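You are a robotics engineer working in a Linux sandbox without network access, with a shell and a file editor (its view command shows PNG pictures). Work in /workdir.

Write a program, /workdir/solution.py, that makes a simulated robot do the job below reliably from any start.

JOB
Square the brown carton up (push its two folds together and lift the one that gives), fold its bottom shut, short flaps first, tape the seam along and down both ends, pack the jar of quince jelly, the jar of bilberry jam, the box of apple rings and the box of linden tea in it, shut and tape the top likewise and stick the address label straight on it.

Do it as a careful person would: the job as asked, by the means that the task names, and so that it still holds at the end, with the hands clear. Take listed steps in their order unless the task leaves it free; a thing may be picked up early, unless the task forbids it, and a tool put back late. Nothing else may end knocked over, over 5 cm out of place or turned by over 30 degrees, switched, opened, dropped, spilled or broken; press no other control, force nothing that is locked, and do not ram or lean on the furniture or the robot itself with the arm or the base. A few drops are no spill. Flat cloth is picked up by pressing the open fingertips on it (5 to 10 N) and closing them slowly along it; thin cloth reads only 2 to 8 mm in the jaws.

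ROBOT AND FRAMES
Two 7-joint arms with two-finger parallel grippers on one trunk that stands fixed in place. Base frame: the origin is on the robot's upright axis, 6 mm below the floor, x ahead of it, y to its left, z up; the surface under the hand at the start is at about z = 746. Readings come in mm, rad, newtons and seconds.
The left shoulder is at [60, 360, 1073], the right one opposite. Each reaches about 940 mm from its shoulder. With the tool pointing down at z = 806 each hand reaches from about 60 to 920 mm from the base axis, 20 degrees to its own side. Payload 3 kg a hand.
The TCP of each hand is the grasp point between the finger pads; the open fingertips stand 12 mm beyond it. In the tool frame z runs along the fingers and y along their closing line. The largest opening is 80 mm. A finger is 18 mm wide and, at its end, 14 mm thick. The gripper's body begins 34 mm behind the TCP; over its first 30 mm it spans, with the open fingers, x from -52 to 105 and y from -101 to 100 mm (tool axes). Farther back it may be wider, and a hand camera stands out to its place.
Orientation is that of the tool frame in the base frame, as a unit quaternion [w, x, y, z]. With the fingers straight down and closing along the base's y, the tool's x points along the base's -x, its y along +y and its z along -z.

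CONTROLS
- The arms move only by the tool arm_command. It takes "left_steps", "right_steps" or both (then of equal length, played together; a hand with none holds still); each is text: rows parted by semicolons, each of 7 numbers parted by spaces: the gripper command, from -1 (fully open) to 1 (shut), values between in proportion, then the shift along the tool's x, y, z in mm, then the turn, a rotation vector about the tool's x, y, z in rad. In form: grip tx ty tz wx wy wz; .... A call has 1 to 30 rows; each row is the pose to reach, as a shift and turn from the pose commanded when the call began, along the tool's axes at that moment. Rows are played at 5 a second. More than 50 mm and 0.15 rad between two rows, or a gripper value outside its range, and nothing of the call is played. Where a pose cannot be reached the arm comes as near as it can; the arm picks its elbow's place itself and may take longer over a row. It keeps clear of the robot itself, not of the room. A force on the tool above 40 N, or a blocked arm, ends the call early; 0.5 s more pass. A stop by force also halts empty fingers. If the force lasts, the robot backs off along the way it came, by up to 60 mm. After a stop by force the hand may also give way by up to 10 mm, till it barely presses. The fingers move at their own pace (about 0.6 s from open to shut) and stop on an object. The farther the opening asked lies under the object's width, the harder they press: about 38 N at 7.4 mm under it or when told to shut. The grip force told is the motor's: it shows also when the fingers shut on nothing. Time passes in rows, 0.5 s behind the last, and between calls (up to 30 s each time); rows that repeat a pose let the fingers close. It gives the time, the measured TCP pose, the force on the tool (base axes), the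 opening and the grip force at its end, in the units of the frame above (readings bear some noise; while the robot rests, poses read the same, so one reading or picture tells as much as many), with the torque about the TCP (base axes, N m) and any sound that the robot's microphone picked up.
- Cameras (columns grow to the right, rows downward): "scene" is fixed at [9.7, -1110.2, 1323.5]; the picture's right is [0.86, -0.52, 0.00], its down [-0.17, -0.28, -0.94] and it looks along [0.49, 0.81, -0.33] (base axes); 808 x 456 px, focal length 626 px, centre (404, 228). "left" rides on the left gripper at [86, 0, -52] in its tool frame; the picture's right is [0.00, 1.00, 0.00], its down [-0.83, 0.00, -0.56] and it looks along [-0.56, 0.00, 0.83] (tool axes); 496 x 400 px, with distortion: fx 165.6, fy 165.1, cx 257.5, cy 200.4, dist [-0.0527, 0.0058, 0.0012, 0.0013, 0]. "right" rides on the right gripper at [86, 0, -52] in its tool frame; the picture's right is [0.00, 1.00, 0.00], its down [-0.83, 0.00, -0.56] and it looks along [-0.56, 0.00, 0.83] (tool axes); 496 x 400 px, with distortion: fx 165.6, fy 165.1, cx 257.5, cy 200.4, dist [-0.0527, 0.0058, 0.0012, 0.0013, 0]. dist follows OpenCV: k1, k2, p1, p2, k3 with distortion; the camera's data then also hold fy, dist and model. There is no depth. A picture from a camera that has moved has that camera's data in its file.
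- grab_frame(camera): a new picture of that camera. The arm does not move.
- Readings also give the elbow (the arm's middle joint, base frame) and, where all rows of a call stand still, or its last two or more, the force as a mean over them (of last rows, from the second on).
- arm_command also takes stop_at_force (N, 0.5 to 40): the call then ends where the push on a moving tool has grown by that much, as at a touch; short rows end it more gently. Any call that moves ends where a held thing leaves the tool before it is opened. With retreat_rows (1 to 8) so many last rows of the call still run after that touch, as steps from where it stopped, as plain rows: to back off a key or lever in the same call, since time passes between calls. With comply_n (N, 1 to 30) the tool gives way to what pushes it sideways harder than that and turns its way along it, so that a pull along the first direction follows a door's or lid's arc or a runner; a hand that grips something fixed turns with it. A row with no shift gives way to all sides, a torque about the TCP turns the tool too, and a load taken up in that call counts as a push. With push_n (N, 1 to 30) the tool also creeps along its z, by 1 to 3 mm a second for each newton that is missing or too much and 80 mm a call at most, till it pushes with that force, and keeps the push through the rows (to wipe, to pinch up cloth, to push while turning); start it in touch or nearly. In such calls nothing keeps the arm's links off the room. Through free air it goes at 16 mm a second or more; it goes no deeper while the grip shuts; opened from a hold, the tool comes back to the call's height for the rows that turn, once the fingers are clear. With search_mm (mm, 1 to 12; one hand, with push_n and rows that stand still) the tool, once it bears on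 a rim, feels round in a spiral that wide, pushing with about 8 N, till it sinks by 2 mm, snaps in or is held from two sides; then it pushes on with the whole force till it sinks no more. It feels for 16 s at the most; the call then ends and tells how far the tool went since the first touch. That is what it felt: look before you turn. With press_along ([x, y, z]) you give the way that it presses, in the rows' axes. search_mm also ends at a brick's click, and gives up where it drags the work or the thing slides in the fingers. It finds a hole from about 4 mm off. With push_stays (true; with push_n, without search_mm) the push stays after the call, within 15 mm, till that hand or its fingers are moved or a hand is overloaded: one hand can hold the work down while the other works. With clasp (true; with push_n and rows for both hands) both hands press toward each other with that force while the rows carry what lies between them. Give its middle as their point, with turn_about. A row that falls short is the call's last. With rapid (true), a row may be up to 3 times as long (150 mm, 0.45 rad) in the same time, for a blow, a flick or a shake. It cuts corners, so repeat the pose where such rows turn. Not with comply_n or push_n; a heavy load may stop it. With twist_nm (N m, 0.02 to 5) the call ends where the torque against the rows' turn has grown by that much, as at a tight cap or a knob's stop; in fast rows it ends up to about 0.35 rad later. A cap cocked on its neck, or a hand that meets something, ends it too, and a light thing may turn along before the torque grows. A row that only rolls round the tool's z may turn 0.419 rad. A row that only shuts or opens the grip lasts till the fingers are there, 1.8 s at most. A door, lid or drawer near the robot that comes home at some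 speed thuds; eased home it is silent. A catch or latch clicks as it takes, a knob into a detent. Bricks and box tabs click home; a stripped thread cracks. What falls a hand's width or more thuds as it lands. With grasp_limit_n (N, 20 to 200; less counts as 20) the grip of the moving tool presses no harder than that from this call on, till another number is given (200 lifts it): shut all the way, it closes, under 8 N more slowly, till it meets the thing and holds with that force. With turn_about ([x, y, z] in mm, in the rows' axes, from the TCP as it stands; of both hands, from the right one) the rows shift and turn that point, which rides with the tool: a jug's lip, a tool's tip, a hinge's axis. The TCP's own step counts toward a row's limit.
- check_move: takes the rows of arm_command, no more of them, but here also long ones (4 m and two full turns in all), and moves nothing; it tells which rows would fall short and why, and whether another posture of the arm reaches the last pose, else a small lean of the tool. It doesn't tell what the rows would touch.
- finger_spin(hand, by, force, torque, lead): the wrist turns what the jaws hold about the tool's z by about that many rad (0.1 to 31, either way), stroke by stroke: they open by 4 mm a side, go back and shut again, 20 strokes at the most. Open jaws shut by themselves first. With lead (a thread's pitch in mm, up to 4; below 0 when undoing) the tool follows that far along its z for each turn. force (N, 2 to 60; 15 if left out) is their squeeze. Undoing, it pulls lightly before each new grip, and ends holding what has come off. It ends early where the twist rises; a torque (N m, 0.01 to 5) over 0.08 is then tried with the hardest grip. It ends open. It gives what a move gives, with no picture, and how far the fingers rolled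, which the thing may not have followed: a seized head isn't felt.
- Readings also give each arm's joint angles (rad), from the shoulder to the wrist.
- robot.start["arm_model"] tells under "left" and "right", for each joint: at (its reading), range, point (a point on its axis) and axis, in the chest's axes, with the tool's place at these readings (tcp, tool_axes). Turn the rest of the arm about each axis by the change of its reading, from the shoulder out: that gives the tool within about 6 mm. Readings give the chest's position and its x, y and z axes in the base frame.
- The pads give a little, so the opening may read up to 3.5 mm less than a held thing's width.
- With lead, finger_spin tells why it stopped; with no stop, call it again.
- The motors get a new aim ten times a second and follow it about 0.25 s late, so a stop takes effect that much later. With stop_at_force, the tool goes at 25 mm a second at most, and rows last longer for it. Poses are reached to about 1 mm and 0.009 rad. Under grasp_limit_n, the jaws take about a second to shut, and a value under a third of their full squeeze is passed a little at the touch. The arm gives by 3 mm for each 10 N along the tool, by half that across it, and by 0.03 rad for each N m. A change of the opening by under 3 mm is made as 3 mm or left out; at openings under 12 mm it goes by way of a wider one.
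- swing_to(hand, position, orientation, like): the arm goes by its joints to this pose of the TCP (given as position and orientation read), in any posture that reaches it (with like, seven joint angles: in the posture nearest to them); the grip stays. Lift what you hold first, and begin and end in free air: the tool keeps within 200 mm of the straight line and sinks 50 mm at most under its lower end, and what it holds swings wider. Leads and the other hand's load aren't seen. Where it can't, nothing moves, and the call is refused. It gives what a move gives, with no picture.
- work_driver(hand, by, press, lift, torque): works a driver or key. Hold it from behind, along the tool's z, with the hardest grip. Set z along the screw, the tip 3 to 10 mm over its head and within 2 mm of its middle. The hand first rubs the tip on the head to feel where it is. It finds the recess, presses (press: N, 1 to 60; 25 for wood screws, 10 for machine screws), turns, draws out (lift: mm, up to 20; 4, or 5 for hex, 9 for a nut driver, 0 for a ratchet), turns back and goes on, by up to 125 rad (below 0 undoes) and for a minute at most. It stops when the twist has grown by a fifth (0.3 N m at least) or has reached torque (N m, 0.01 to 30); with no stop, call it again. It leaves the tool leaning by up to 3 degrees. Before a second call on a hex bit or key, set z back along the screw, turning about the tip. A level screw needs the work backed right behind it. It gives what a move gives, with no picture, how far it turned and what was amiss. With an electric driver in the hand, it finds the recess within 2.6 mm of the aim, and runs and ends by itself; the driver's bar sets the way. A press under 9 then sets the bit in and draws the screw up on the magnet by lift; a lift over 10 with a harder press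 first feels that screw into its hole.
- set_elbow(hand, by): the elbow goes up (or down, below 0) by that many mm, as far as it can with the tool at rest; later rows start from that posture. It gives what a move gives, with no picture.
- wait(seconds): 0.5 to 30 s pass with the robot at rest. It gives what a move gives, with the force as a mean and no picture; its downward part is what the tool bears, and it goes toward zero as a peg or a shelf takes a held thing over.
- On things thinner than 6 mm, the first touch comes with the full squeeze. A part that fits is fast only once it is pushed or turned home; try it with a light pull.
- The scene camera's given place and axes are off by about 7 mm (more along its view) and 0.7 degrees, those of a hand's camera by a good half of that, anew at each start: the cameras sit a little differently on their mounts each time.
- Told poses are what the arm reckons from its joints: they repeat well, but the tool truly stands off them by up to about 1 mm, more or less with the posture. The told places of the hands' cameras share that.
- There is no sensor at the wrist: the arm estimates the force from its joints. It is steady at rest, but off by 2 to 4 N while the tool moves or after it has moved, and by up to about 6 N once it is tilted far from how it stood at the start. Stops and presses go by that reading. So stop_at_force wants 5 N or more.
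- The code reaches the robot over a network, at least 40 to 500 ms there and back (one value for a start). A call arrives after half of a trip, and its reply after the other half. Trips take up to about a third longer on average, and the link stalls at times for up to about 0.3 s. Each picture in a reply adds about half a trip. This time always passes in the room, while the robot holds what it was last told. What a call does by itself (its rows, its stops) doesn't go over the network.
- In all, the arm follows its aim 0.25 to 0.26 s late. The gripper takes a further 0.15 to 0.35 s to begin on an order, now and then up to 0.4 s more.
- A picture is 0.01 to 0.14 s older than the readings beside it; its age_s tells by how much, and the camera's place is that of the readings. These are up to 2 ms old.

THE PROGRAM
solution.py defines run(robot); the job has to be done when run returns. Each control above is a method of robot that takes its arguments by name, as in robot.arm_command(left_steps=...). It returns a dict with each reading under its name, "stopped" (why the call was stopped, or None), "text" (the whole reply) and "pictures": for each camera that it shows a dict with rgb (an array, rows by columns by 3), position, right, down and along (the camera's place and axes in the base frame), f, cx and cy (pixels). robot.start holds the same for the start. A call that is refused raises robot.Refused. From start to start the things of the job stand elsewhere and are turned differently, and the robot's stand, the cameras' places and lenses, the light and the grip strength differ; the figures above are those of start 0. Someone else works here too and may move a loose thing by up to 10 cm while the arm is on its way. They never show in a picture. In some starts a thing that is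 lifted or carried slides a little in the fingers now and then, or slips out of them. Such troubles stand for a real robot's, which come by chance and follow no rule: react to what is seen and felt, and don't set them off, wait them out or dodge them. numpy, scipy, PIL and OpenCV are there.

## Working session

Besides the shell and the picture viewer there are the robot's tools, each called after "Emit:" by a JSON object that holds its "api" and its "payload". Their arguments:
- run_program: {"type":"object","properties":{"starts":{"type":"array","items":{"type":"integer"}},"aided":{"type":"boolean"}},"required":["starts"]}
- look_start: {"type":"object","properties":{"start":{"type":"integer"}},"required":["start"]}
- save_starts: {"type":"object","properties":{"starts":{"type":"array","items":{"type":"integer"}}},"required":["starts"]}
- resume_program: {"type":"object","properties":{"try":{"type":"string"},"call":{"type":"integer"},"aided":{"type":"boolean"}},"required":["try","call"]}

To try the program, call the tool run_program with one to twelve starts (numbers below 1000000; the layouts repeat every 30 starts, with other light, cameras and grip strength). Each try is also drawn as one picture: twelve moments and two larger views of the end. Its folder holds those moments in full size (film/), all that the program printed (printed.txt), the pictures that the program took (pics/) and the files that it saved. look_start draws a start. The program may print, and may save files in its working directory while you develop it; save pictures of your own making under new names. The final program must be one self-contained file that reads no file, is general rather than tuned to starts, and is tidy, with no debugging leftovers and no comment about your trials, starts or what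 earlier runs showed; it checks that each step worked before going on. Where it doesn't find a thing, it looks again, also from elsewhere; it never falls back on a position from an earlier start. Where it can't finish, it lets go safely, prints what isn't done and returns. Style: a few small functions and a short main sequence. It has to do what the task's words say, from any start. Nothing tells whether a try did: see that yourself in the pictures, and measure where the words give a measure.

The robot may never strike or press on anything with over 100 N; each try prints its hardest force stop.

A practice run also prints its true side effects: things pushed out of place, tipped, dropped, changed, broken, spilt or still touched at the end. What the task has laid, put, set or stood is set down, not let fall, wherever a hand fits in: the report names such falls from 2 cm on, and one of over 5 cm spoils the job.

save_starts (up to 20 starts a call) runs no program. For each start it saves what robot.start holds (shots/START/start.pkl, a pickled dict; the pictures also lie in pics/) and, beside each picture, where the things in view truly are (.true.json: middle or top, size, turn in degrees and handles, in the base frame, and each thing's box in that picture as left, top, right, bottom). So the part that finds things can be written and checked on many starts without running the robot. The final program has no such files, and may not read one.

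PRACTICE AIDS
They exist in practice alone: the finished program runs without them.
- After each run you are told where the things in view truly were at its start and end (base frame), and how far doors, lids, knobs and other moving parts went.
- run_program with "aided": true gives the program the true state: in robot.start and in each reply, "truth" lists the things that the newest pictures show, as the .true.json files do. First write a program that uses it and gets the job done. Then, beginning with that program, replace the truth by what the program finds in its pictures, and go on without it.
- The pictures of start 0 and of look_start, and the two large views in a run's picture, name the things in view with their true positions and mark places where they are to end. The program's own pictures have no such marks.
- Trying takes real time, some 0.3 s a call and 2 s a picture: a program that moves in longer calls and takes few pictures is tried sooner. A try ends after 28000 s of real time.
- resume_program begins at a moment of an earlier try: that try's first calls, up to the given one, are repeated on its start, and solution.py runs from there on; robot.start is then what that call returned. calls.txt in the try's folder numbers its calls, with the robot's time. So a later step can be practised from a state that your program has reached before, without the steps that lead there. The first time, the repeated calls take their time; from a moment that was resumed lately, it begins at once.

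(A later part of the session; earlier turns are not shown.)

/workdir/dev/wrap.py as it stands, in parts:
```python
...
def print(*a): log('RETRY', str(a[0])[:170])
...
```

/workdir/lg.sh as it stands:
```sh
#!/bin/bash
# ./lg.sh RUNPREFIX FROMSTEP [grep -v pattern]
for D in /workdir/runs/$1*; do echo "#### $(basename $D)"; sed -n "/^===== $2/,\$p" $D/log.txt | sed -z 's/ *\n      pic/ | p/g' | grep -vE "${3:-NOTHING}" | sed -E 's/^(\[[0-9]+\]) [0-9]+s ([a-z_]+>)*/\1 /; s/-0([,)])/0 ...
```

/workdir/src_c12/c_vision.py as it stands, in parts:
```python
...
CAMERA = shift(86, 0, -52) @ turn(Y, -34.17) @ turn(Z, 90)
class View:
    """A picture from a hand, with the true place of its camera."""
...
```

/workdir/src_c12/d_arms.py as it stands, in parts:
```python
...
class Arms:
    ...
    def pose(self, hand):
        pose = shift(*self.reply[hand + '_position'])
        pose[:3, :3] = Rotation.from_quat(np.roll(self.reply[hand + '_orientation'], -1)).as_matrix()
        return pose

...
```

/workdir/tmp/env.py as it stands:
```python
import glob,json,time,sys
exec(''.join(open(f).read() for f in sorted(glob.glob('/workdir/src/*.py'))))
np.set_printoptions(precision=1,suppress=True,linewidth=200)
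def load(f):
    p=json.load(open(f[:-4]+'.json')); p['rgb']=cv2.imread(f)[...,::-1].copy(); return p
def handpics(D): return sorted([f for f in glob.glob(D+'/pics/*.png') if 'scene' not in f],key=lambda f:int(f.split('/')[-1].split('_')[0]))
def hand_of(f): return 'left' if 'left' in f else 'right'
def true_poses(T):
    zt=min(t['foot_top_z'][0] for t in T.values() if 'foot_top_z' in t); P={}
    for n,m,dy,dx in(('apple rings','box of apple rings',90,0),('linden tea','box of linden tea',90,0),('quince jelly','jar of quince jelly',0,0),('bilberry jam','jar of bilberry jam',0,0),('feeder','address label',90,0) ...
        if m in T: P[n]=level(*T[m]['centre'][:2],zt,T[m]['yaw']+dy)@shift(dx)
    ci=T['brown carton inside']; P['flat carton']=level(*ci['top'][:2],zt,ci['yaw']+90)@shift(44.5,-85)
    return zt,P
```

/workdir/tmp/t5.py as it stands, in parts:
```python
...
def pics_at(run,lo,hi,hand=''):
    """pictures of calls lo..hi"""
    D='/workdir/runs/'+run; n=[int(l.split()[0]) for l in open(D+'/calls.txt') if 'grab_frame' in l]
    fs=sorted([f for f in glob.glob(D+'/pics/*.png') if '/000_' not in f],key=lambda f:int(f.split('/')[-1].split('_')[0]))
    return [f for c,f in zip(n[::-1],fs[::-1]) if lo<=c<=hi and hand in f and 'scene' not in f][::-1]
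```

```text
truly, at the start (base frame, mm): brown carton middle [610.0, 17.0, 748.0], turned -69.0 degrees; jar of quince jelly middle [649.0, 253.0, 777.0], turned 54.0 degrees; brown carton inside top [568.0, 1.0, 834.0], turned -69.0 degrees; jar of bilberry jam middle [835.0, -336.0, 777.0], turned -18.0 degrees; box of apple rings middle [695.0, -337.0, 766.0], turned -63.0 degrees; box of linden tea middle [543.0, 240.0, 764.0], turned 170.0 degrees; address label middle [785.0, 201.0, 821.0], turned -107.0 degrees; brown carton back bottom flap middle [582.0, -175.0, 757.0], turned to 0.0 degrees (shut 90.0, open 0.0); brown carton right bottom flap middle [598.0, -207.0, 751.0], turned to -0.0 degrees (shut 90.0, open 0.0); brown carton back wall middle [670.0, -142.0, 757.0], turned to 178.0 degrees (shut 90.0, open 0.0); label feeder middle [810.0, 193.0, 783.0], turned -107.0 degrees; brown carton left top flap middle [681.0, 81.0, 755.0], turned to 0.0 degrees (shut 90.0, open 0.0); brown carton left wall middle [597.0, 50.0, 755.0], turned to 2.0 degrees (shut 90.0, open 0.0); brown carton back top flap middle [758.0, -109.0, 757.0], turned to 0.0 degrees (shut 90.0, open 0.0); brown carton front top flap middle [698.0, 50.0, 748.0], turned to 0.0 degrees (shut 90.0, open 0.0); brown carton left bottom flap middle [513.0, 18.0, 755.0], turned to 0.0 degrees (shut 90.0, open 0.0)
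truly, at the end (base frame, mm): brown carton middle [601.0, 133.0, 798.0], turned 0.0 degrees; address label middle [601.0, 87.0, 851.0], turned -88.0 degrees; brown carton front top flap middle [601.0, 90.0, 849.0], turned to 89.5 degrees (shut 90.0, open 0.0); brown carton left top flap middle [526.0, 48.0, 845.0], turned to 89.7 degrees (shut 90.0, open 0.0); brown carton left wall middle [483.0, 46.0, 798.0], turned to 87.7 degrees (shut 90.0, open 0.0); brown carton back top flap middle [608.0, 3.0, 849.0], turned to 89.4 degrees (shut 90.0, open 0.0); brown carton right top flap middle [683.0, 45.0, 845.0], turned to 89.7 degrees (shut 90.0, open 0.0); brown carton back wall middle [608.0, -40.0, 798.0], turned to 92.3 degrees (shut 90.0, open 0.0); brown carton right wall middle [726.0, 47.0, 798.0], turned to 87.7 degrees (shut 90.0, open 0.0)
truly, parts that move: brown carton back bottom flap turns from 90 (shut) to 0 (open) degrees: 0 at the start, -1.5 to 90.3 on the way, 90 at the end; brown carton right bottom flap turns from 90 (shut) to 0 (open) degrees: -0 at the start, -0 to 93 on the way, 89.7 at the end; brown carton back wall turns from 90 (shut) to 0 (open) degrees: 178 at the start, 85.4 to 178 on the way, 92.3 at the end; brown carton left top flap turns from 90 (shut) to 0 (open) degrees: 0 at the start, 0 to 92.4 on the way, 89.7 at the end; brown carton left wall turns from 90 (shut) to 0 (open) degrees: 2 at the start, 2 to 94.6 on the way, 87.7 at the end; brown carton back top flap turns from 90 (shut) to 0 (open) degrees: 0 at the start, -0.4 to 90.3 on the way, 89.4 at the end; brown carton front top flap turns from 90 (shut) to 0 (open) degrees: 0 at the start, 0 to 90.3 on the way, 89.5 at the end; brown carton left bottom flap turns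 from 90 (shut) to 0 (open) degrees: 0 at the start, 0 to 90 on the way, 89.7 at the end
The carton is packed, taped and labelled.

start 107: the program ran to its end; ended at 1398 s after 632 calls; force stops 0; side effects: none; picture: runs/099_start107/film.png
truly, at the start (base frame, mm): brown carton middle [472.0, 164.0, 750.0], turned -90.0 degrees; jar of quince jelly middle [442.0, 380.0, 779.0], turned 6.0 degrees; brown carton inside top [428.0, 164.0, 837.0], turned -90.0 degrees; jar of bilberry jam middle [525.0, -184.0, 779.0], turned 118.0 degrees; box of apple rings middle [432.0, -187.0, 768.0], turned -88.0 degrees; box of linden tea middle [397.0, 471.0, 766.0], turned -126.0 degrees; address label middle [628.0, 380.0, 824.0], turned -58.0 degrees; brown carton left bottom flap middle [382.0, 199.0, 757.0], turned to 0.0 degrees (shut 90.0, open 0.0); brown carton left wall middle [472.0, 199.0, 757.0], turned to 2.0 degrees (shut 90.0, open 0.0); brown carton back bottom flap middle [379.0, -7.0, 760.0], turned to 0.0 degrees (shut 90.0, open 0.0); brown carton back wall middle [473.0, -6.0, 760.0], turned to 178.0 degrees (shut 90.0, open 0.0); brown carton right bottom flap middle [384.0, -42.0, 753.0], turned to -0.0 degrees (shut 90.0, open 0.0); brown carton front bottom flap middle [378.0, 163.0, 750.0], turned to 0.0 degrees (shut 90.0, open 0.0); brown carton right wall middle [473.0, -41.0, 753.0], turned to 2.0 degrees (shut 90.0, open 0.0); label feeder middle [650.0, 394.0, 786.0], turned -58.0 degrees; brown carton left top flap middle [562.0, 200.0, 757.0], turned to 0.0 degrees (shut 90.0, open 0.0)
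truly, at the end (base frame, mm): brown carton middle [476.0, 88.0, 801.0], turned 0.0 degrees; address label middle [478.0, 41.0, 853.0], turned -87.0 degrees; brown carton front top flap middle [476.0, 45.0, 851.0], turned to 90.1 degrees (shut 90.0, open 0.0); brown carton back top flap middle [483.0, -42.0, 851.0], turned to 90.1 degrees (shut 90.0, open 0.0); brown carton back wall middle [484.0, -86.0, 801.0], turned to 92.3 degrees (shut 90.0, open 0.0); blue tape gun middle [608.0, -352.0, 777.0], turned 19.0 degrees; label feeder middle [650.0, 394.0, 786.0], turned -57.0 degrees; brown carton left top flap middle [401.0, 2.0, 848.0], turned to 89.9 degrees (shut 90.0, open 0.0); brown carton right top flap middle [559.0, 0.0, 848.0], turned to 89.9 degrees (shut 90.0, open 0.0); brown carton back bottom flap middle [483.0, -42.0, 750.0], turned to 90.0 degrees (shut 90.0, open 0.0); brown carton left wall middle [358.0, 0.0, 801.0], turned to 87.7 degrees (shut 90.0, open 0.0); brown carton right wall middle [602.0, 2.0, 801.0], turned to 87.7 degrees (shut 90.0, open 0.0)
truly, parts that move: brown carton left bottom flap turns from 90 (shut) to 0 (open) degrees: 0 at the start, 0 to 90 on the way, 89.7 at the end; brown carton left wall turns from 90 (shut) to 0 (open) degrees: 2 at the start, 2 to 92.6 on the way, 87.7 at the end; brown carton back bottom flap turns from 90 (shut) to 0 (open) degrees: 0 at the start, -1.5 to 90.3 on the way, 90 at the end; brown carton back wall turns from 90 (shut) to 0 (open) degrees: 178 at the start, 87.4 to 178 on the way, 92.3 at the end; brown carton right bottom flap turns from 90 (shut) to 0 (open) degrees: -0 at the start, -0 to 91 on the way, 89.7 at the end; brown carton front bottom flap turns from 90 (shut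) to 0 (open) degrees: 0 at the start, -2.3 to 90.3 on the way, 90 at the end; brown carton right wall turns from 90 (shut) to 0 (open) degrees: 2 at the start, 2 to 92.6 on the way, 87.7 at the end; brown carton left top flap turns from 90 (shut) to 0 (open) degrees: 0 at the start, 0 to 92.6 on the way, 89.9 at the end
The carton is packed, taped and labelled.

start 108: the program ran to its end; ended at 1304 s after 600 calls; force stops 0; side effects: none; picture: runs/099_start108/film.png
truly, at the start (base frame, mm): brown carton middle [476.0, 29.0, 749.0], turned -85.0 degrees; jar of quince jelly middle [398.0, 298.0, 778.0], turned 101.0 degrees; brown carton inside top [431.0, 25.0, 836.0], turned -85.0 degrees; jar of bilberry jam middle [459.0, -304.0, 778.0], turned 0.0 degrees; box of apple rings middle [367.0, -352.0, 767.0], turned 75.0 degrees; box of linden tea middle [487.0, 275.0, 765.0], turned 41.0 degrees; address label middle [591.0, 269.0, 822.0], turned -85.0 degrees; brown carton back top flap middle [583.0, -133.0, 759.0], turned to 0.0 degrees (shut 90.0, open 0.0); brown carton back wall middle [490.0, -141.0, 759.0], turned to 178.0 degrees (shut 90.0, open 0.0); brown carton right top flap middle [583.0, -168.0, 752.0], turned to -0.0 degrees (shut 90.0, open 0.0); brown carton right wall middle [493.0, -176.0, 752.0], turned to 2.0 degrees (shut 90.0, open 0.0); label feeder middle [617.0, 271.0, 785.0], turned -85.0 degrees; brown carton back bottom flap middle [396.0, -149.0, 759.0], turned to 0.0 degrees (shut 90.0, open 0.0); brown carton right bottom flap middle [403.0, -183.0, 752.0], turned to -0.0 degrees (shut 90.0, open 0.0); brown carton front top flap middle [569.0, 36.0, 749.0], turned to 0.0 degrees (shut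 90.0, open 0.0); brown carton left top flap middle [563.0, 71.0, 756.0], turned to 0.0 degrees (shut 90.0, open 0.0)
truly, at the end (base frame, mm): brown carton middle [450.0, 28.0, 800.0], turned 0.0 degrees; address label middle [450.0, -18.0, 853.0], turned -87.0 degrees; brown carton back top flap middle [457.0, -102.0, 851.0], turned to 89.2 degrees (shut 90.0, open 0.0); brown carton back wall middle [458.0, -146.0, 800.0], turned to 92.3 degrees (shut 90.0, open 0.0); label feeder middle [617.0, 271.0, 785.0], turned -85.0 degrees; brown carton right top flap middle [532.0, -60.0, 847.0], turned to 89.7 degrees (shut 90.0, open 0.0); brown carton left top flap middle [375.0, -58.0, 847.0], turned to 89.7 degrees (shut 90.0, open 0.0); brown carton front top flap middle [450.0, -15.0, 851.0], turned to 89.2 degrees (shut 90.0, open 0.0); blue tape gun middle [560.0, -464.0, 776.0], turned 10.0 degrees; brown carton right wall middle [576.0, -58.0, 800.0], turned to 87.7 degrees (shut 90.0, open 0.0); brown carton left wall middle [332.0, -60.0, 800.0], turned to 87.7 degrees (shut 90.0, open 0.0); brown carton front bottom flap middle [450.0, -15.0, 749.0], turned to 90.0 degrees (shut 90.0, open 0.0)
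truly, parts that move: brown carton back top flap turns from 90 (shut) to 0 (open) degrees: 0 at the start, -1.7 to 90.3 on the way, 89.2 at the end; brown carton back wall turns from 90 (shut) to 0 (open) degrees: 178 at the start, 85.2 to 178 on the way, 92.3 at the end; brown carton right top flap turns from 90 (shut) to 0 (open) degrees: -0 at the start, -0 to 93.6 on the way, 89.7 at the end; brown carton right wall turns from 90 (shut) to 0 (open) degrees: 2 at the start, 2 to 94.8 on the way, 87.7 at the end; brown carton back bottom flap turns from 90 (shut) to 0 (open) degrees: 0 at the start, -1.5 to 90.3 on the way, 90 at the end; brown carton right bottom flap turns from 90 (shut) to 0 (open) degrees: -0 at the start, -0 to 91.7 on the way, 89.7 at the end; brown carton front top flap turns from 90 (shut) to 0 (open) degrees: 0 at the start, -0.1 to 90.3 on the way, 89.2 at the end; brown carton left top flap turns from 90 (shut) to 0 (open) degrees: 0 at the start, 0 to 92.2 on the way, 89.7 at the end
The carton is packed, taped and labelled.

start 109: the program ran to its end; ended at 1210 s after 593 calls; force stops 0; side effects: none; picture: runs/099_start109/film.png
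truly, at the start (base frame, mm): brown carton middle [485.0, 62.0, 745.0], turned -88.0 degrees; jar of quince jelly middle [327.0, 259.0, 775.0], turned 126.0 degrees; brown carton inside top [440.0, 61.0, 832.0], turned -88.0 degrees; jar of bilberry jam middle [518.0, -306.0, 775.0], turned -172.0 degrees; box of apple rings middle [599.0, -288.0, 764.0], turned 12.0 degrees; box of linden tea middle [373.0, 360.0, 762.0], turned -141.0 degrees; address label middle [614.0, 296.0, 819.0], turned -88.0 degrees; label feeder middle [639.0, 297.0, 781.0], turned -88.0 degrees; brown carton back top flap middle [583.0, -105.0, 755.0], turned to 0.0 degrees (shut 90.0, open 0.0); brown carton back wall middle [490.0, -108.0, 755.0], turned to 178.0 degrees (shut 90.0, open 0.0); brown carton right wall middle [490.0, -143.0, 748.0], turned to 2.0 degrees (shut 90.0, open 0.0); leaflet middle [877.0, -62.0, 876.0], turned -88.0 degrees; brown carton front top flap middle [579.0, 65.0, 745.0], turned to 0.0 degrees (shut 90.0, open 0.0); brown carton back bottom flap middle [396.0, -110.0, 755.0], turned to 0.0 degrees (shut 90.0, open 0.0); brown carton right bottom flap middle [401.0, -145.0, 748.0], turned to -0.0 degrees (shut 90.0, open 0.0); brown carton left top flap middle [574.0, 100.0, 752.0], turned to 0.0 degrees (shut 90.0, open 0.0)
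truly, at the end (base frame, mm): brown carton middle [477.0, 68.0, 796.0], turned 0.0 degrees; address label middle [480.0, 22.0, 849.0], turned -89.0 degrees; brown carton back top flap middle [484.0, -63.0, 847.0], turned to 90.0 degrees (shut 90.0, open 0.0); brown carton back wall middle [484.0, -106.0, 796.0], turned to 92.3 degrees (shut 90.0, open 0.0); label feeder middle [640.0, 297.0, 781.0], turned -88.0 degrees; blue tape gun middle [540.0, -430.0, 773.0], turned 6.0 degrees; brown carton front top flap middle [477.0, 24.0, 847.0], turned to 90.0 degrees (shut 90.0, open 0.0); brown carton left top flap middle [402.0, -18.0, 843.0], turned to 89.7 degrees (shut 90.0, open 0.0); brown carton right top flap middle [559.0, -20.0, 843.0], turned to 89.7 degrees (shut 90.0, open 0.0); brown carton back bottom flap middle [484.0, -63.0, 745.0], turned to 90.0 degrees (shut 90.0, open 0.0); brown carton left wall middle [358.0, -20.0, 796.0], turned to 87.7 degrees (shut 90.0, open 0.0); brown carton right wall middle [602.0, -19.0, 796.0], turned to 87.7 degrees (shut 90.0, open 0.0); brown carton front bottom flap middle [477.0, 24.0, 745.0], turned to 90.0 degrees (shut 90.0, open 0.0)
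truly, parts that move: brown carton back top flap turns from 90 (shut) to 0 (open) degrees: 0 at the start, -0.4 to 90.3 on the way, 90 at the end; brown carton back wall turns from 90 (shut) to 0 (open) degrees: 178 at the start, 85.4 to 178 on the way, 92.3 at the end; brown carton right wall turns from 90 (shut) to 0 (open) degrees: 2 at the start, 2 to 94.6 on the way, 87.7 at the end; brown carton front top flap turns from 90 (shut) to 0 (open) degrees: 0 at the start, 0 to 90.3 on the way, 90 at the end; brown carton back bottom flap turns from 90 (shut) to 0 (open) degrees: 0 at the start, -1.5 to 90.3 on the way, 90 at the end; brown carton right bottom flap turns from 90 (shut) to 0 (open) degrees: -0 at the start, -0 to 91.7 on the way, 89.7 at the end; brown carton left top flap turns from 90 (shut) to 0 (open) degrees: 0 at the start, 0 to 91.5 on the way, 89.7 at the end; brown carton left wall turns from 90 (shut) to 0 (open) degrees: 2 at the start, 2 to 94.6 on the way, 87.7 at the end
The carton is packed, taped and labelled.

start 110: the program ran to its end; ended at 1321 s after 667 calls; force stops 0; side effects: none; picture: runs/099_start110/film.png
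truly, at the start (base frame, mm): brown carton middle [485.0, 90.0, 749.0], turned -89.0 degrees; jar of quince jelly middle [476.0, 443.0, 778.0], turned -51.0 degrees; brown carton inside top [441.0, 89.0, 836.0], turned -89.0 degrees; jar of bilberry jam middle [548.0, -238.0, 778.0], turned 100.0 degrees; box of apple rings middle [337.0, -258.0, 767.0], turned 111.0 degrees; box of linden tea middle [480.0, 304.0, 765.0], turned 47.0 degrees; address label middle [623.0, 318.0, 822.0], turned -82.0 degrees; label feeder middle [648.0, 321.0, 785.0], turned -82.0 degrees; brown carton back bottom flap middle [394.0, -82.0, 759.0], turned to 0.0 degrees (shut 90.0, open 0.0); brown carton back wall middle [488.0, -80.0, 759.0], turned to 178.0 degrees (shut 90.0, open 0.0); brown carton front bottom flap middle [391.0, 88.0, 749.0], turned to 0.0 degrees (shut 90.0, open 0.0); brown carton back top flap middle [582.0, -79.0, 759.0], turned to 0.0 degrees (shut 90.0, open 0.0); brown carton left bottom flap middle [395.0, 123.0, 756.0], turned to 0.0 degrees (shut 90.0, open 0.0); brown carton left wall middle [485.0, 125.0, 756.0], turned to 2.0 degrees (shut 90.0, open 0.0); brown carton left top flap middle [575.0, 126.0, 756.0], turned to 0.0 degrees (shut 90.0, open 0.0); brown carton front top flap middle [579.0, 91.0, 749.0], turned to 0.0 degrees (shut 90.0, open 0.0)
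truly, at the end (base frame, mm): brown carton middle [478.0, 78.0, 800.0], turned -1.0 degrees; address label middle [482.0, 34.0, 853.0], turned -90.0 degrees; brown carton back top flap middle [483.0, -52.0, 851.0], turned to 89.5 degrees (shut 90.0, open 0.0); brown carton back wall middle [483.0, -95.0, 800.0], turned to 92.3 degrees (shut 90.0, open 0.0); brown carton front top flap middle [478.0, 35.0, 851.0], turned to 89.6 degrees (shut 90.0, open 0.0); label feeder middle [648.0, 321.0, 785.0], turned -82.0 degrees; blue tape gun middle [587.0, -404.0, 776.0], turned 19.0 degrees; brown carton left top flap middle [402.0, -6.0, 847.0], turned to 89.7 degrees (shut 90.0, open 0.0); brown carton right top flap middle [559.0, -11.0, 847.0], turned to 89.7 degrees (shut 90.0, open 0.0); brown carton left wall middle [359.0, -8.0, 800.0], turned to 87.7 degrees (shut 90.0, open 0.0); brown carton front bottom flap middle [478.0, 35.0, 749.0], turned to 90.0 degrees (shut 90.0, open 0.0); brown carton right wall middle [602.0, -10.0, 800.0], turned to 87.7 degrees (shut 90.0, open 0.0)
truly, parts that move: brown carton back bottom flap turns from 90 (shut) to 0 (open) degrees: 0 at the start, -1.5 to 90.3 on the way, 90 at the end; brown carton back wall turns from 90 (shut) to 0 (open) degrees: 178 at the start, 85.4 to 178 on the way, 92.3 at the end; brown carton front bottom flap turns from 90 (shut) to 0 (open) degrees: 0 at the start, -2.1 to 90.3 on the way, 90 at the end; brown carton back top flap turns from 90 (shut) to 0 (open) degrees: 0 at the start, -0.3 to 90.3 on the way, 89.5 at the end; brown carton left bottom flap turns from 90 (shut) to 0 (open) degrees: 0 at the start, 0 to 90 on the way, 89.7 at the end; brown carton left wall turns from 90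 (shut) to 0 (open) degrees: 2 at the start, 2 to 94.6 on the way, 87.7 at the end; brown carton left top flap turns from 90 (shut) to 0 (open) degrees: 0 at the start, 0 to 91.7 on the way, 89.7 at the end; brown carton front top flap turns from 90 (shut) to 0 (open) degrees: 0 at the start, -0.1 to 90.3 on the way, 89.6 at the end
The carton is packed, taped and labelled.

start 111: the program ran to its end; ended at 1259 s after 612 calls; force stops 0; side effects: none; picture: runs/099_start111/film.png
truly, at the start (base frame, mm): jar of quince jelly middle [436.0, 308.0, 769.0], turned 138.0 degrees; brown carton inside top [474.0, 58.0, 827.0], turned -95.0 degrees; jar of bilberry jam middle [519.0, -285.0, 769.0], turned -165.0 degrees; box of apple rings middle [379.0, -296.0, 758.0], turned -99.0 degrees; box of linden tea middle [500.0, 223.0, 756.0], turned -88.0 degrees; address label middle [672.0, 272.0, 814.0], turned -95.0 degrees; brown carton back wall middle [504.0, -116.0, 750.0], turned to 178.0 degrees (shut 90.0, open 0.0); brown carton left bottom flap middle [432.0, 96.0, 747.0], turned to 0.0 degrees (shut 90.0, open 0.0); brown carton right wall middle [501.0, -151.0, 743.0], turned to 2.0 degrees (shut 90.0, open 0.0); brown carton back top flap middle [598.0, -123.0, 750.0], turned to 0.0 degrees (shut 90.0, open 0.0); brown carton left wall middle [521.0, 89.0, 747.0], turned to 2.0 degrees (shut 90.0, open 0.0); brown carton right top flap middle [591.0, -158.0, 743.0], turned to -0.0 degrees (shut 90.0, open 0.0); brown carton back bottom flap middle [411.0, -108.0, 750.0], turned to 0.0 degrees (shut 90.0, open 0.0); brown carton right bottom flap middle [412.0, -143.0, 743.0], turned to -0.0 degrees (shut 90.0, open 0.0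); brown carton front bottom flap middle [425.0, 62.0, 740.0], turned to 0.0 degrees (shut 90.0, open 0.0); label feeder middle [698.0, 270.0, 776.0], turned -95.0 degrees
truly, at the end (base frame, mm): brown carton middle [499.0, 69.0, 791.0], turned 0.0 degrees; address label middle [505.0, 24.0, 844.0], turned -90.0 degrees; brown carton back top flap middle [506.0, -61.0, 842.0], turned to 89.7 degrees (shut 90.0, open 0.0); brown carton back wall middle [506.0, -105.0, 791.0], turned to 92.3 degrees (shut 90.0, open 0.0); blue tape gun middle [519.0, -446.0, 767.0], turned 1.0 degrees; brown carton front top flap middle [499.0, 26.0, 842.0], turned to 89.8 degrees (shut 90.0, open 0.0); brown carton left top flap middle [424.0, -17.0, 838.0], turned to 89.7 degrees (shut 90.0, open 0.0); brown carton right top flap middle [581.0, -19.0, 838.0], turned to 89.7 degrees (shut 90.0, open 0.0); label feeder middle [698.0, 270.0, 776.0], turned -95.0 degrees; brown carton left wall middle [381.0, -18.0, 791.0], turned to 87.7 degrees (shut 90.0, open 0.0); brown carton back bottom flap middle [506.0, -61.0, 740.0], turned to 90.0 degrees (shut 90.0, open 0.0); brown carton right wall middle [625.0, -17.0, 791.0], turned to 87.7 degrees (shut 90.0, open 0.0); brown carton front bottom flap middle [499.0, 26.0, 740.0], turned to 90.0 degrees (shut 90.0, open 0.0)
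truly, parts that move: brown carton back wall turns from 90 (shut) to 0 (open) degrees: 178 at the start, 85.5 to 178 on the way, 92.3 at the end; brown carton left bottom flap turns from 90 (shut) to 0 (open) degrees: 0 at the start, 0 to 90 on the way, 89.7 at the end; brown carton right wall turns from 90 (shut) to 0 (open) degrees: 2 at the start, 2 to 94.5 on the way, 87.7 at the end; brown carton back top flap turns from 90 (shut) to 0 (open) degrees: 0 at the start, -0.3 to 90.3 on the way, 89.7 at the end; brown carton left wall turns from 90 (shut) to 0 (open) degrees: 2 at the start, 2 to 94.5 on the way, 87.7 at the end; brown carton right top flap turns from 90 (shut) to 0 (open) degrees: -0 at the start, -0 to 92.7 on the way, 89.7 at the end; brown carton back bottom flap turns from 90 (shut) to 0 (open) degrees: 0 at the start, -1.5 to 90.3 on the way, 90 at the end; brown carton right bottom flap turns from 90 (shut) to 0 (open) degrees: -0 at the start, -0 to 93.3 on the way, 89.7 at the end
The carton is packed, taped and labelled.

start 112: the program ran to its end; ended at 1198 s after 598 calls; force stops 0; side effects: none; picture: runs/099_start112/film.png
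truly, at the start (base frame, mm): brown carton middle [530.0, 43.0, 751.0], turned -93.0 degrees; jar of quince jelly middle [423.0, 295.0, 780.0], turned 111.0 degrees; brown carton inside top [486.0, 45.0, 838.0], turned -93.0 degrees; jar of bilberry jam middle [535.0, -299.0, 780.0], turned -97.0 degrees; box of apple rings middle [391.0, -293.0, 769.0], turned -108.0 degrees; box of linden tea middle [551.0, 348.0, 767.0], turned -110.0 degrees; address label middle [705.0, 192.0, 824.0], turned -64.0 degrees; label feeder middle [728.0, 203.0, 787.0], turned -64.0 degrees; leaflet middle [842.0, -126.0, 882.0], turned -103.0 degrees; brown carton back top flap middle [614.0, -133.0, 761.0], turned to 0.0 degrees (shut 90.0, open 0.0); brown carton back wall middle [520.0, -127.0, 761.0], turned to 178.0 degrees (shut 90.0, open 0.0); brown carton right wall middle [518.0, -162.0, 754.0], turned to 2.0 degrees (shut 90.0, open 0.0); brown carton left top flap middle [622.0, 72.0, 758.0], turned to 0.0 degrees (shut 90.0, open 0.0); brown carton left wall middle [532.0, 78.0, 758.0], turned to 2.0 degrees (shut 90.0, open 0.0); brown carton right bottom flap middle [428.0, -157.0, 754.0], turned to -0.0 degrees (shut 90.0, open 0.0); brown carton back bottom flap middle [426.0, -121.0, 761.0], turned to 0.0 degrees (shut 90.0, open 0.0)
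truly, at the end (base frame, mm): brown carton middle [509.0, 88.0, 801.0], turned 0.0 degrees; address label middle [513.0, 44.0, 854.0], turned -91.0 degrees; brown carton front top flap middle [508.0, 45.0, 852.0], turned to 90.0 degrees (shut 90.0, open 0.0); brown carton back top flap middle [515.0, -42.0, 852.0], turned to 89.9 degrees (shut 90.0, open 0.0); brown carton back wall middle [514.0, -85.0, 802.0], turned to 92.3 degrees (shut 90.0, open 0.0); brown carton left top flap middle [433.0, 3.0, 848.0], turned to 89.7 degrees (shut 90.0, open 0.0); blue tape gun middle [619.0, -448.0, 778.0], turned -5.0 degrees; brown carton right top flap middle [590.0, 0.0, 848.0], turned to 89.7 degrees (shut 90.0, open 0.0); label feeder middle [728.0, 204.0, 787.0], turned -64.0 degrees; brown carton left wall middle [390.0, 2.0, 802.0], turned to 87.7 degrees (shut 90.0, open 0.0); brown carton back bottom flap middle [515.0, -42.0, 751.0], turned to 90.0 degrees (shut 90.0, open 0.0); brown carton right wall middle [633.0, 1.0, 802.0], turned to 87.7 degrees (shut 90.0, open 0.0)
truly, parts that move: brown carton back top flap turns from 90 (shut) to 0 (open) degrees: 0 at the start, -0.1 to 90.3 on the way, 89.9 at the end; brown carton back wall turns from 90 (shut) to 0 (open) degrees: 178 at the start, 85.3 to 178 on the way, 92.3 at the end; brown carton right wall turns from 90 (shut) to 0 (open) degrees: 2 at the start, 2 to 94.7 on the way, 87.7 at the end; brown carton left top flap turns from 90 (shut) to 0 (open) degrees: 0 at the start, 0 to 92.5 on the way, 89.7 at the end; brown carton left wall turns from 90 (shut) to 0 (open) degrees: 2 at the start, 2 to 94.7 on the way, 87.7 at the end; brown carton right bottom flap turns from 90 (shut) to 0 (open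) degrees: -0 at the start, -0 to 91.8 on the way, 89.7 at the end; brown carton back bottom flap turns from 90 (shut) to 0 (open) degrees: 0 at the start, -1.5 to 90.3 on the way, 90 at the end; brown carton front top flap turns from 90 (shut) to 0 (open) degrees: 0 at the start, 0 to 90.3 on the way, 90 at the end
The carton is packed, taped and labelled.

start 113: the program ran to its end; ended at 1524 s after 590 calls; force stops 0; side effects: none; picture: runs/099_start113/film.png
truly, at the start (base frame, mm): brown carton middle [456.0, 71.0, 742.0], turned -94.0 degrees; jar of quince jelly middle [319.0, 396.0, 772.0], turned -107.0 degrees; brown carton inside top [411.0, 74.0, 829.0], turned -94.0 degrees; jar of bilberry jam middle [553.0, -253.0, 772.0], turned -117.0 degrees; box of apple rings middle [335.0, -294.0, 761.0], turned -106.0 degrees; box of linden tea middle [699.0, 109.0, 759.0], turned -63.0 degrees; address label middle [517.0, 383.0, 816.0], turned -105.0 degrees; label feeder middle [542.0, 376.0, 778.0], turned -105.0 degrees; leaflet middle [763.0, -163.0, 873.0], turned -92.0 degrees; brown carton back top flap middle [538.0, -104.0, 752.0], turned to 0.0 degrees (shut 90.0, open 0.0); brown carton right top flap middle [532.0, -139.0, 745.0], turned to -0.0 degrees (shut 90.0, open 0.0); brown carton back wall middle [445.0, -98.0, 752.0], turned to 178.0 degrees (shut 90.0, open 0.0); brown carton right wall middle [443.0, -133.0, 745.0], turned to 2.0 degrees (shut 90.0, open 0.0); blue tape gun middle [479.0, -415.0, 770.0], turned -2.0 degrees; brown carton right bottom flap middle [353.0, -127.0, 745.0], turned to -0.0 degrees (shut 90.0, open 0.0); brown carton back bottom flap middle [351.0, -92.0, 752.0], turned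 to 0.0 degrees (shut 90.0, open 0.0)
truly, at the end (base frame, mm): brown carton middle [499.0, 19.0, 793.0], turned 0.0 degrees; address label middle [503.0, -26.0, 846.0], turned -90.0 degrees; brown carton back top flap middle [506.0, -112.0, 844.0], turned to 89.9 degrees (shut 90.0, open 0.0); brown carton back wall middle [506.0, -155.0, 793.0], turned to 92.3 degrees (shut 90.0, open 0.0); label feeder middle [542.0, 376.0, 778.0], turned -105.0 degrees; brown carton left top flap middle [424.0, -67.0, 840.0], turned to 89.7 degrees (shut 90.0, open 0.0); blue tape gun middle [482.0, -414.0, 770.0], turned -2.0 degrees; brown carton front top flap middle [499.0, -24.0, 844.0], turned to 90.0 degrees (shut 90.0, open 0.0); brown carton left wall middle [380.0, -68.0, 793.0], turned to 87.7 degrees (shut 90.0, open 0.0); brown carton back bottom flap middle [506.0, -112.0, 742.0], turned to 90.0 degrees (shut 90.0, open 0.0); brown carton right wall middle [624.0, -68.0, 793.0], turned to 87.7 degrees (shut 90.0, open 0.0); leaflet middle [763.0, -163.0, 873.0], turned -92.0 degrees; brown carton front bottom flap middle [499.0, -24.0, 742.0], turned to 90.0 degrees (shut 90.0, open 0.0)
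truly, parts that move: brown carton back top flap turns from 90 (shut) to 0 (open) degrees: 0 at the start, -1.6 to 90.3 on the way, 89.9 at the end; brown carton right top flap turns from 90 (shut) to 0 (open) degrees: -0 at the start, -0 to 93.4 on the way, 89.7 at the end; brown carton back wall turns from 90 (shut) to 0 (open) degrees: 178 at the start, 84.8 to 178 on the way, 92.3 at the end; brown carton right wall turns from 90 (shut) to 0 (open) degrees: 2 at the start, 2 to 95.2 on the way, 87.7 at the end; brown carton right bottom flap turns from 90 (shut) to 0 (open) degrees: -0 at the start, -0 to 91.8 on the way, 89.7 at the end; brown carton back bottom flap turns from 90 (shut) to 0 (open) degrees: 0 at the start, -1.5 to 90.3 on the way, 90 at the end; brown carton left top flap turns from 90 (shut) to 0 (open) degrees: 0 at the start, 0 to 92.5 on the way, 89.7 at the end; brown carton front top flap turns from 90 (shut) to 0 (open) degrees: 0 at the start, -0.1 to 90.3 on the way, 90 at the end
The carton is packed, taped and labelled.

start 114: the program ran to its end; ended at 1527 s after 732 calls; force stops 2, the hardest at 45 N; side effects: none; picture: runs/099_start114/film.png
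truly, at the start (base frame, mm): jar of quince jelly middle [380.0, 400.0, 765.0], turned 142.0 degrees; brown carton inside top [373.0, 6.0, 823.0], turned -3.0 degrees; jar of bilberry jam middle [527.0, -188.0, 765.0], turned 90.0 degrees; box of apple rings middle [317.0, -299.0, 754.0], turned -73.0 degrees; box of linden tea middle [306.0, 293.0, 752.0], turned -6.0 degrees; address label middle [499.0, 383.0, 809.0], turned -119.0 degrees; brown carton back bottom flap middle [540.0, -52.0, 746.0], turned to 0.0 degrees (shut 90.0, open 0.0); brown carton right bottom flap middle [575.0, -50.0, 739.0], turned to -0.0 degrees (shut 90.0, open 0.0); label feeder middle [521.0, 370.0, 772.0], turned -119.0 degrees; brown carton back wall middle [545.0, 41.0, 746.0], turned to 178.0 degrees (shut 90.0, open 0.0); brown carton front bottom flap middle [370.0, -43.0, 736.0], turned to 0.0 degrees (shut 90.0, open 0.0); leaflet middle [814.0, -107.0, 867.0], turned -94.0 degrees; brown carton left bottom flap middle [336.0, -38.0, 743.0], turned to 0.0 degrees (shut 90.0, open 0.0); blue tape gun middle [476.0, -439.0, 763.0], turned -8.0 degrees; brown carton left wall middle [340.0, 52.0, 743.0], turned to 2.0 degrees (shut 90.0, open 0.0); brown carton back top flap middle [550.0, 135.0, 746.0], turned to 0.0 degrees (shut 90.0, open 0.0)
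truly, at the end (base frame, mm): brown carton middle [497.0, 177.0, 787.0], turned 9.0 degrees; address label middle [498.0, 383.0, 809.0], turned -119.0 degrees; brown carton front top flap middle [504.0, 135.0, 838.0], turned to 89.3 degrees (shut 90.0, open 0.0); label feeder middle [521.0, 370.0, 772.0], turned -119.0 degrees; brown carton left top flap middle [435.0, 82.0, 834.0], turned to 89.7 degrees (shut 90.0, open 0.0); brown carton right top flap middle [592.0, 102.0, 834.0], turned to 89.7 degrees (shut 90.0, open 0.0); brown carton back top flap middle [523.0, 49.0, 838.0], turned to 89.1 degrees (shut 90.0, open 0.0); blue tape gun middle [318.0, -386.0, 761.0], turned 9.0 degrees; brown carton left wall middle [393.0, 73.0, 787.0], turned to 87.7 degrees (shut 90.0, open 0.0); brown carton back wall middle [530.0, 7.0, 787.0], turned to 92.3 degrees (shut 90.0, open 0.0); brown carton back bottom flap middle [523.0, 49.0, 736.0], turned to 90.0 degrees (shut 90.0, open 0.0)
truly, parts that move: brown carton back bottom flap turns from 90 (shut) to 0 (open) degrees: 0 at the start, -1.5 to 90.3 on the way, 90 at the end; brown carton right bottom flap turns from 90 (shut) to 0 (open) degrees: -0 at the start, -0.1 to 92.5 on the way, 89.7 at the end; brown carton back wall turns from 90 (shut) to 0 (open) degrees: 178 at the start, 85.2 to 178 on the way, 92.3 at the end; brown carton front bottom flap turns from 90 (shut) to 0 (open) degrees: 0 at the start, -2.1 to 90.3 on the way, 90 at the end; brown carton left bottom flap turns from 90 (shut) to 0 (open) degrees: 0 at the start, 0 to 90 on the way, 89.7 at the end; brown carton left wall turns from 90 (shut) to 0 (open) degrees: 2 at the start, 2 to 94.8 on the way, 87.7 at the end; brown carton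 back top flap turns from 90 (shut) to 0 (open) degrees: 0 at the start, -1.1 to 90.3 on the way, 89.1 at the end; brown carton front top flap turns from 90 (shut) to 0 (open) degrees: 0 at the start, -0.2 to 90.3 on the way, 89.3 at the end
tape_top: the tape gun could not be gripped
tape_top: the tape gun could not be gripped
tape_top: the tape gun could not be gripped
Not done: tape top, stick label, press label
```

```bash
cd /workdir && for D in runs/099*; do echo "$D: $(cat $D/printed.txt | tr '\n' '|' | cut -c1-300)"; done
```

```text
runs/099_start102: The carton is packed, taped and labelled.|
runs/099_start103: The carton is packed, taped and labelled.|
runs/099_start105: make_room: a pose was out of reach|make_room: a pose was out of reach|make_room: a pose was out of reach|Not done: make room, square up, stand up, fold bottom, tape bottom, turn over, pack, fold top, tape top, stick label, press label|
runs/099_start106: The carton is packed, taped and labelled.|
runs/099_start107: The carton is packed, taped and labelled.|
runs/099_start108: The carton is packed, taped and labelled.|
runs/099_start109: The carton is packed, taped and labelled.|
runs/099_start110: The carton is packed, taped and labelled.|
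runs/099_start111: The carton is packed, taped and labelled.|
runs/099_start112: The carton is packed, taped and labelled.|
runs/099_start113: The carton is packed, taped and labelled.|
runs/099_start114: tape_top: the tape gun could not be gripped|tape_top: the tape gun could not be gripped|tape_top: the tape gun could not be gripped|Not done: tape top, stick label, press label|
```

View /workdir/runs/099_start105/film.png

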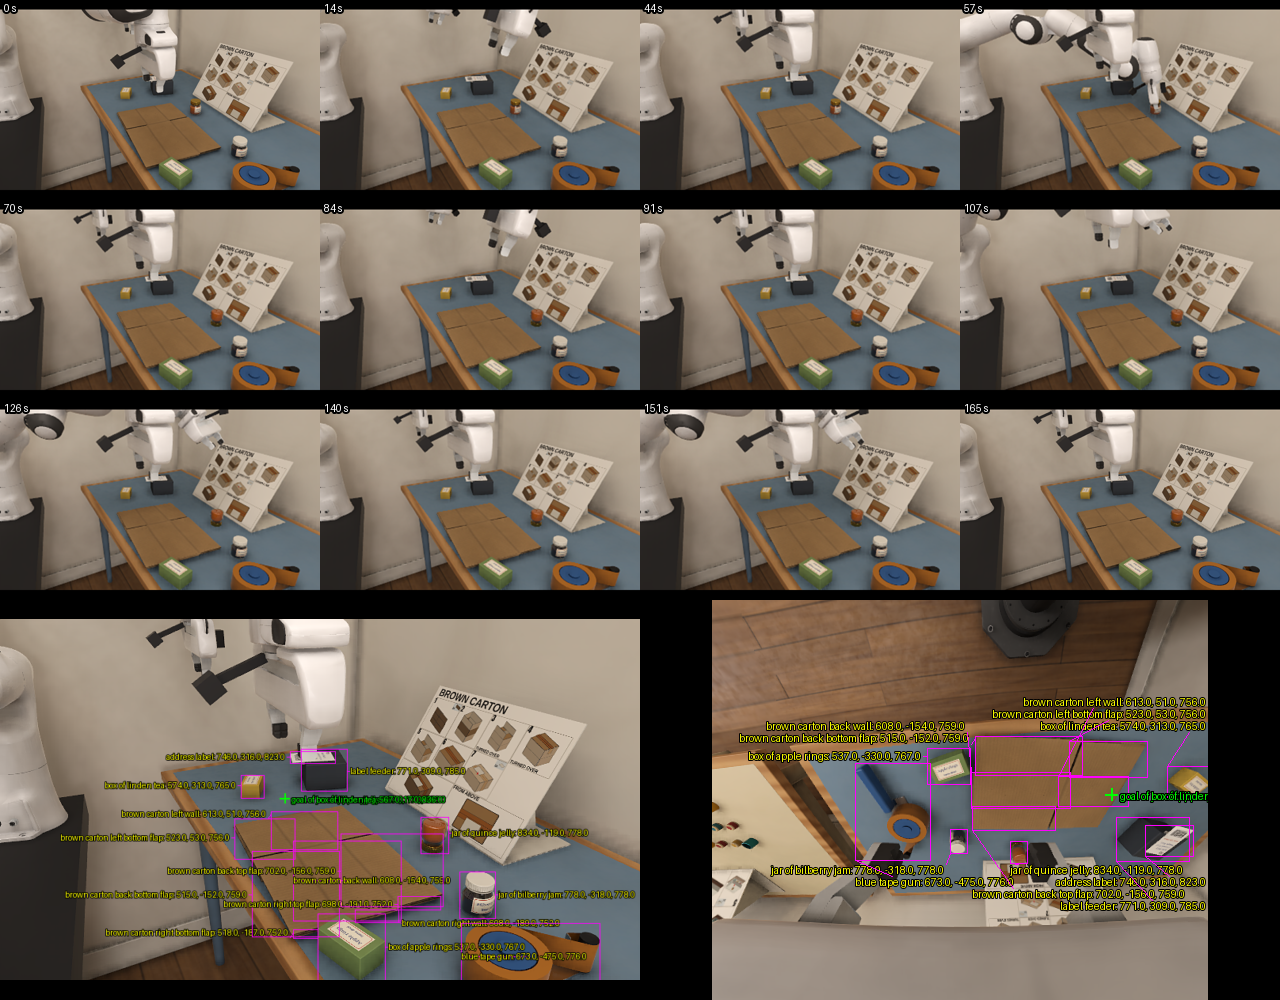

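```bash
cd /workdir && ls runs/099_start105; awk '{printf "%s:%s:%s ", $1,$2,substr($4,1,3)}' runs/099_start105/calls.txt; echo; python3 - <<'E'
import glob,json
for f in sorted(glob.glob('/workdir/runs/099_start105/pics/*left.json'))[7:]:
    p=json.load(open(f)); print(f.split('/')[-1],[round(x) for x in p['position']],[round(x,2) for x in p['along']])
E
for r in $(ls -d runs/*_start15 runs/*_start45 | tail -2); do ./lg.sh $(basename $r) make_room | sed -n '1,/===== square/p' | grep -A12 -m1 'see quince'; done
```

```text
calls.txt
film
film.png
pics
printed.txt
solution.py
1:0.1:gra 2:0.3:gra 3:2.0:arm 4:2.1:gra 5:2.4:gra 6:4.5:arm 7:4.5:gra 8:4.8:gra 9:7.1:arm 10:7.2:gra 11:7.5:gra 12:10.8:arm 13:10.9:gra 14:11.1:gra 15:14.3:arm 16:14.4:gra 17:14.6:gra 18:17.8:arm 19:17.9:gra 20:18.1:gra 21:43.8:arm 22:45.3:swi 23:46.7:swi 24:51.4:arm 25:51.6:gra 26:53.9:arm 27:54.0:gra 28:57.0:arm 29:59.4:arm 30:61.2:arm 31:64.4:arm 32:68.0:arm 33:68.8:swi 34:69.7:swi 35:69.8:gra 36:70.0:gra 37:71.7:arm 38:71.8:gra 39:72.0:gra 40:74.0:arm 41:74.1:gra 42:74.3:gra 43:76.6:arm 44:76.7:gra 45:76.9:gra 46:80.3:arm 47:80.4:gra 48:80.6:gra 49:83.7:arm 50:83.8:gra 51:84.0:gra 52:87.2:arm 53:87.3:gra 54:87.5:gra 55:91.3:arm 56:92.8:swi 57:94.4:swi 58:100.7:arm 59:102.1:arm 60:103.7:arm 61:105.2:arm 62:106.8:arm 63:111.7:arm 64:114.2:swi 65:115.0:swi 66:118.2:arm 67:119.0:swi 68:119.9:swi 69:125.9:arm 70:128.1:arm 71:129.7:arm 72:131.1:arm 73:132.7:arm 74:137.6:arm 75:140.1:swi 76:140.9:swi 77:144.1:arm 78:144.9:swi 79:145.7:swi 80:151.0:arm 81:152.4:arm 82:154.0:arm 83:155.4:arm 84:157.0:arm 85:161.9:arm 86:164.4:swi 87:165.2:swi 
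021_left.json [600, 229, 1150] [-0.0, -0.56, -0.83]
029_left.json [723, 45, 920] [0.66, -0.32, -0.69]
031_left.json [726, 50, 880] [0.64, -0.35, -0.68]
042_left.json [384, 291, 1127] [0.56, -0.0, -0.83]
045_left.json [500, 190, 1150] [0.69, -0.0, -0.73]
048_left.json [421, 201, 1150] [0.99, -0.0, -0.13]
052_left.json [500, 451, 1150] [0.8, -0.0, -0.6]
055_left.json [560, 420, 1150] [0.0, -0.85, -0.53]
059_left.json [640, 330, 1150] [-0.79, -0.14, -0.6]
062_left.json [601, 230, 1149] [-0.0, -0.56, -0.83]
 [25] see quince jelly True (.81,.81) (807.0,4.0,-166.7) true (807,4,764,26,0)
[26] travel:953 L(807,4,834) g64 
 [27] see quince jelly True (.81,.81) (807.2,4.2,-166.1) true (807,4,764,26,0)
[28] feel:500 L(807,4,789) g64 
[29] grip:961 L(807,4,789) g44 
[30] carry:1043 L(807,4,889) g44 
[31] travel:987 L(760,460,829) g44 
[32] feel:500 L(760,460,789) g44 
[33] grip:512 L(760,460,789) g66 
[34] let_go:513 L(752,472,857) g66 
 [39] see quince jelly True (.60,.76) (748.6,455.0,-170.5) true (760,460,764,-4,0)
[43] travel:972 R(536,-332,852) g80 
 [44] see apple rings True (.93,.93) (536.0,-329.7,-70.9) true (537,-330,753,109,0)
 [25] see quince jelly True (.82,.82) (807.3,3.5,-164.1) true (807,4,764,26,0)
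[26] travel:953 L(807,3,834) g64 
 [27] see quince jelly True (.75,.75) (807.8,3.6,-167.4) true (807,4,764,26,0)
[28] feel:500 L(808,4,789) g64 
[29] grip:961 L(808,4,789) g44 
[30] carry:1043 L(808,3,889) g44 
[31] travel:987 L(760,460,828) g44 
[32] feel:500 L(760,460,789) g44 
[33] grip:512 L(760,460,789) g66 
[34] let_go:513 L(751,472,857) g66 
 [39] see quince jelly True (.70,.70) (747.8,455.6,164.2) true (760,461,764,-4,0)
[43] travel:972 R(537,-332,852) g80 
 [44] see apple rings True (.96,.96) (535.8,-329.8,-71.0) true (537,-330,753,109,0)
```

View /workdir/runs/099_start114/film.png

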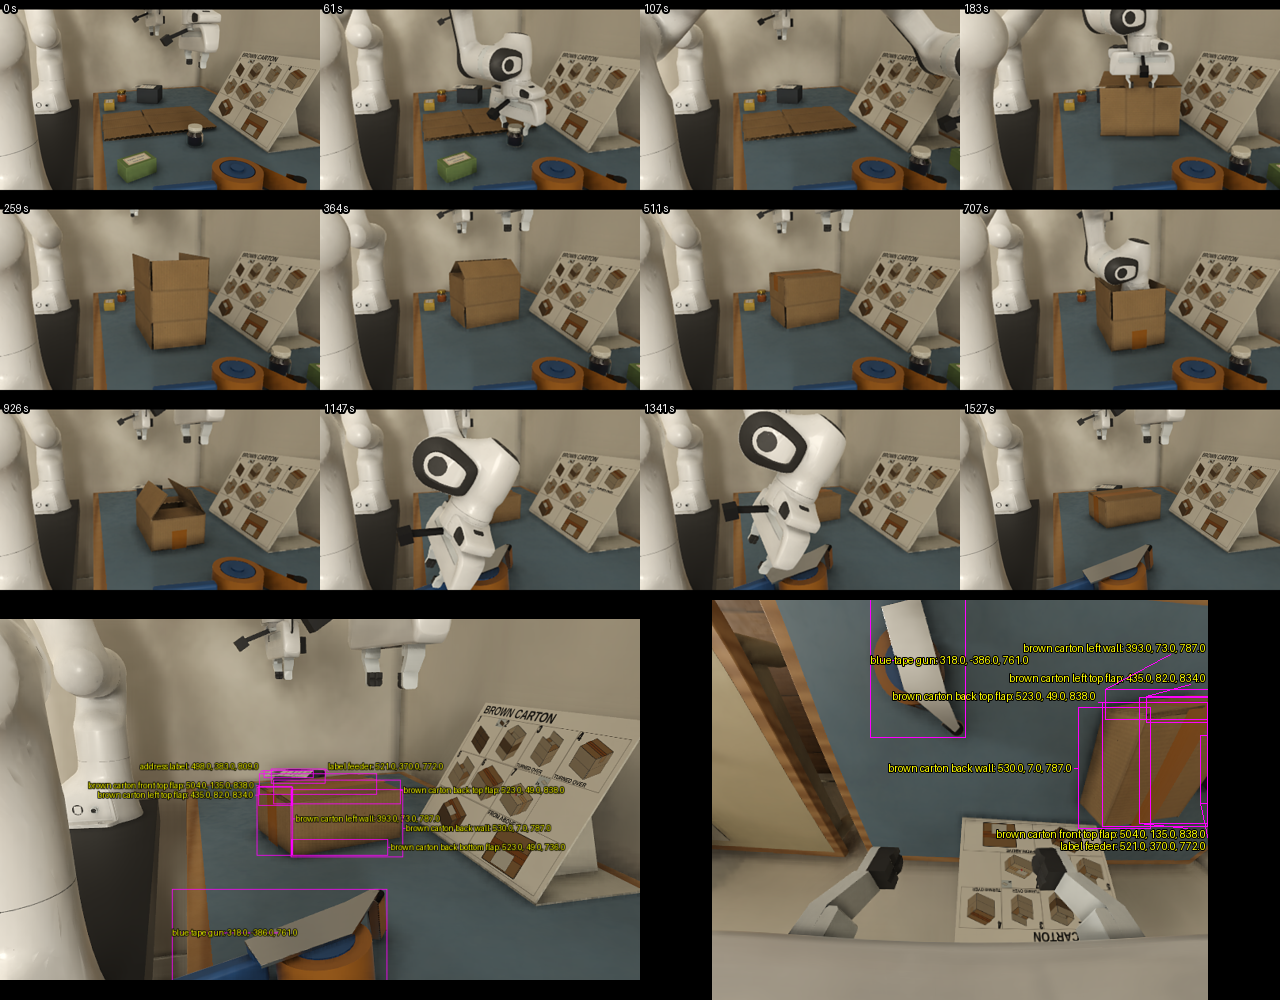

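```bash
cd /workdir/tmp && python3 - <<'E'
from t5 import *
run='099_start114'
n=[int(l.split()[0]) for l in open('/workdir/runs/'+run+'/calls.txt') if 'grab_frame' in l]
for c in n:
    if 440<c<560:
        for f in pics_at(run,c,c,'right'):
            v=View('right',load(f),80,np.eye(4)); P=v.pose@inv(CAMERA); print(c,P[:3,3].round(),P[:3,2].round(2),end=' | ')
E
```

```text
444 [ 469. -290. 1064.] [ 0.  0. -1.] | 447 [ 513. -106.  990.] [-0. -0. -1.] | 452 [ 444. -452.  844.] [ 0.3 -0.  -1. ] | 488 [ 470. -290. 1064.] [ 0.  0. -1.] | 491 [ 592. -190. 1112.] [ 0.2  0.  -1. ] | 494 [ 516. -200. 1179.] [ 0.7  0.  -0.7] | 497 [ 598. -450. 1128.] [ 0.3  0.  -0.9] | 500 [ 560. -321. 1138.] [-0.   0.4 -0.9] | 503 [ 544. -313. 1129.] [-0.3  0.1 -0.9] | 506 [ 600. -145. 1098.] [ 0. -0. -1.] | 511 [ 267. -384.  844.] [-0.5  0.2 -0.9] | 519 [ 469. -290. 1064.] [ 0. -0. -1.] | 521 [ 267. -386.  844.] [-0.5  0.2 -0.9] | 529 [ 469. -290. 1064.] [-0. -0. -1.] | 531 [ 268. -385.  844.] [-0.5  0.2 -0.9] | 539 [ 470. -290. 1064.] [-0.  0. -1.] | 541 [ 267. -385.  845.] [-0.5  0.2 -0.9] | 549 [ 469. -291. 1064.] [-0.  0. -1.] | 551 [ 267. -384.  844.] [-0.5  0.2 -0.9] | 559 [ 470. -290. 1064.] [-0. -0. -1.] | 
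```

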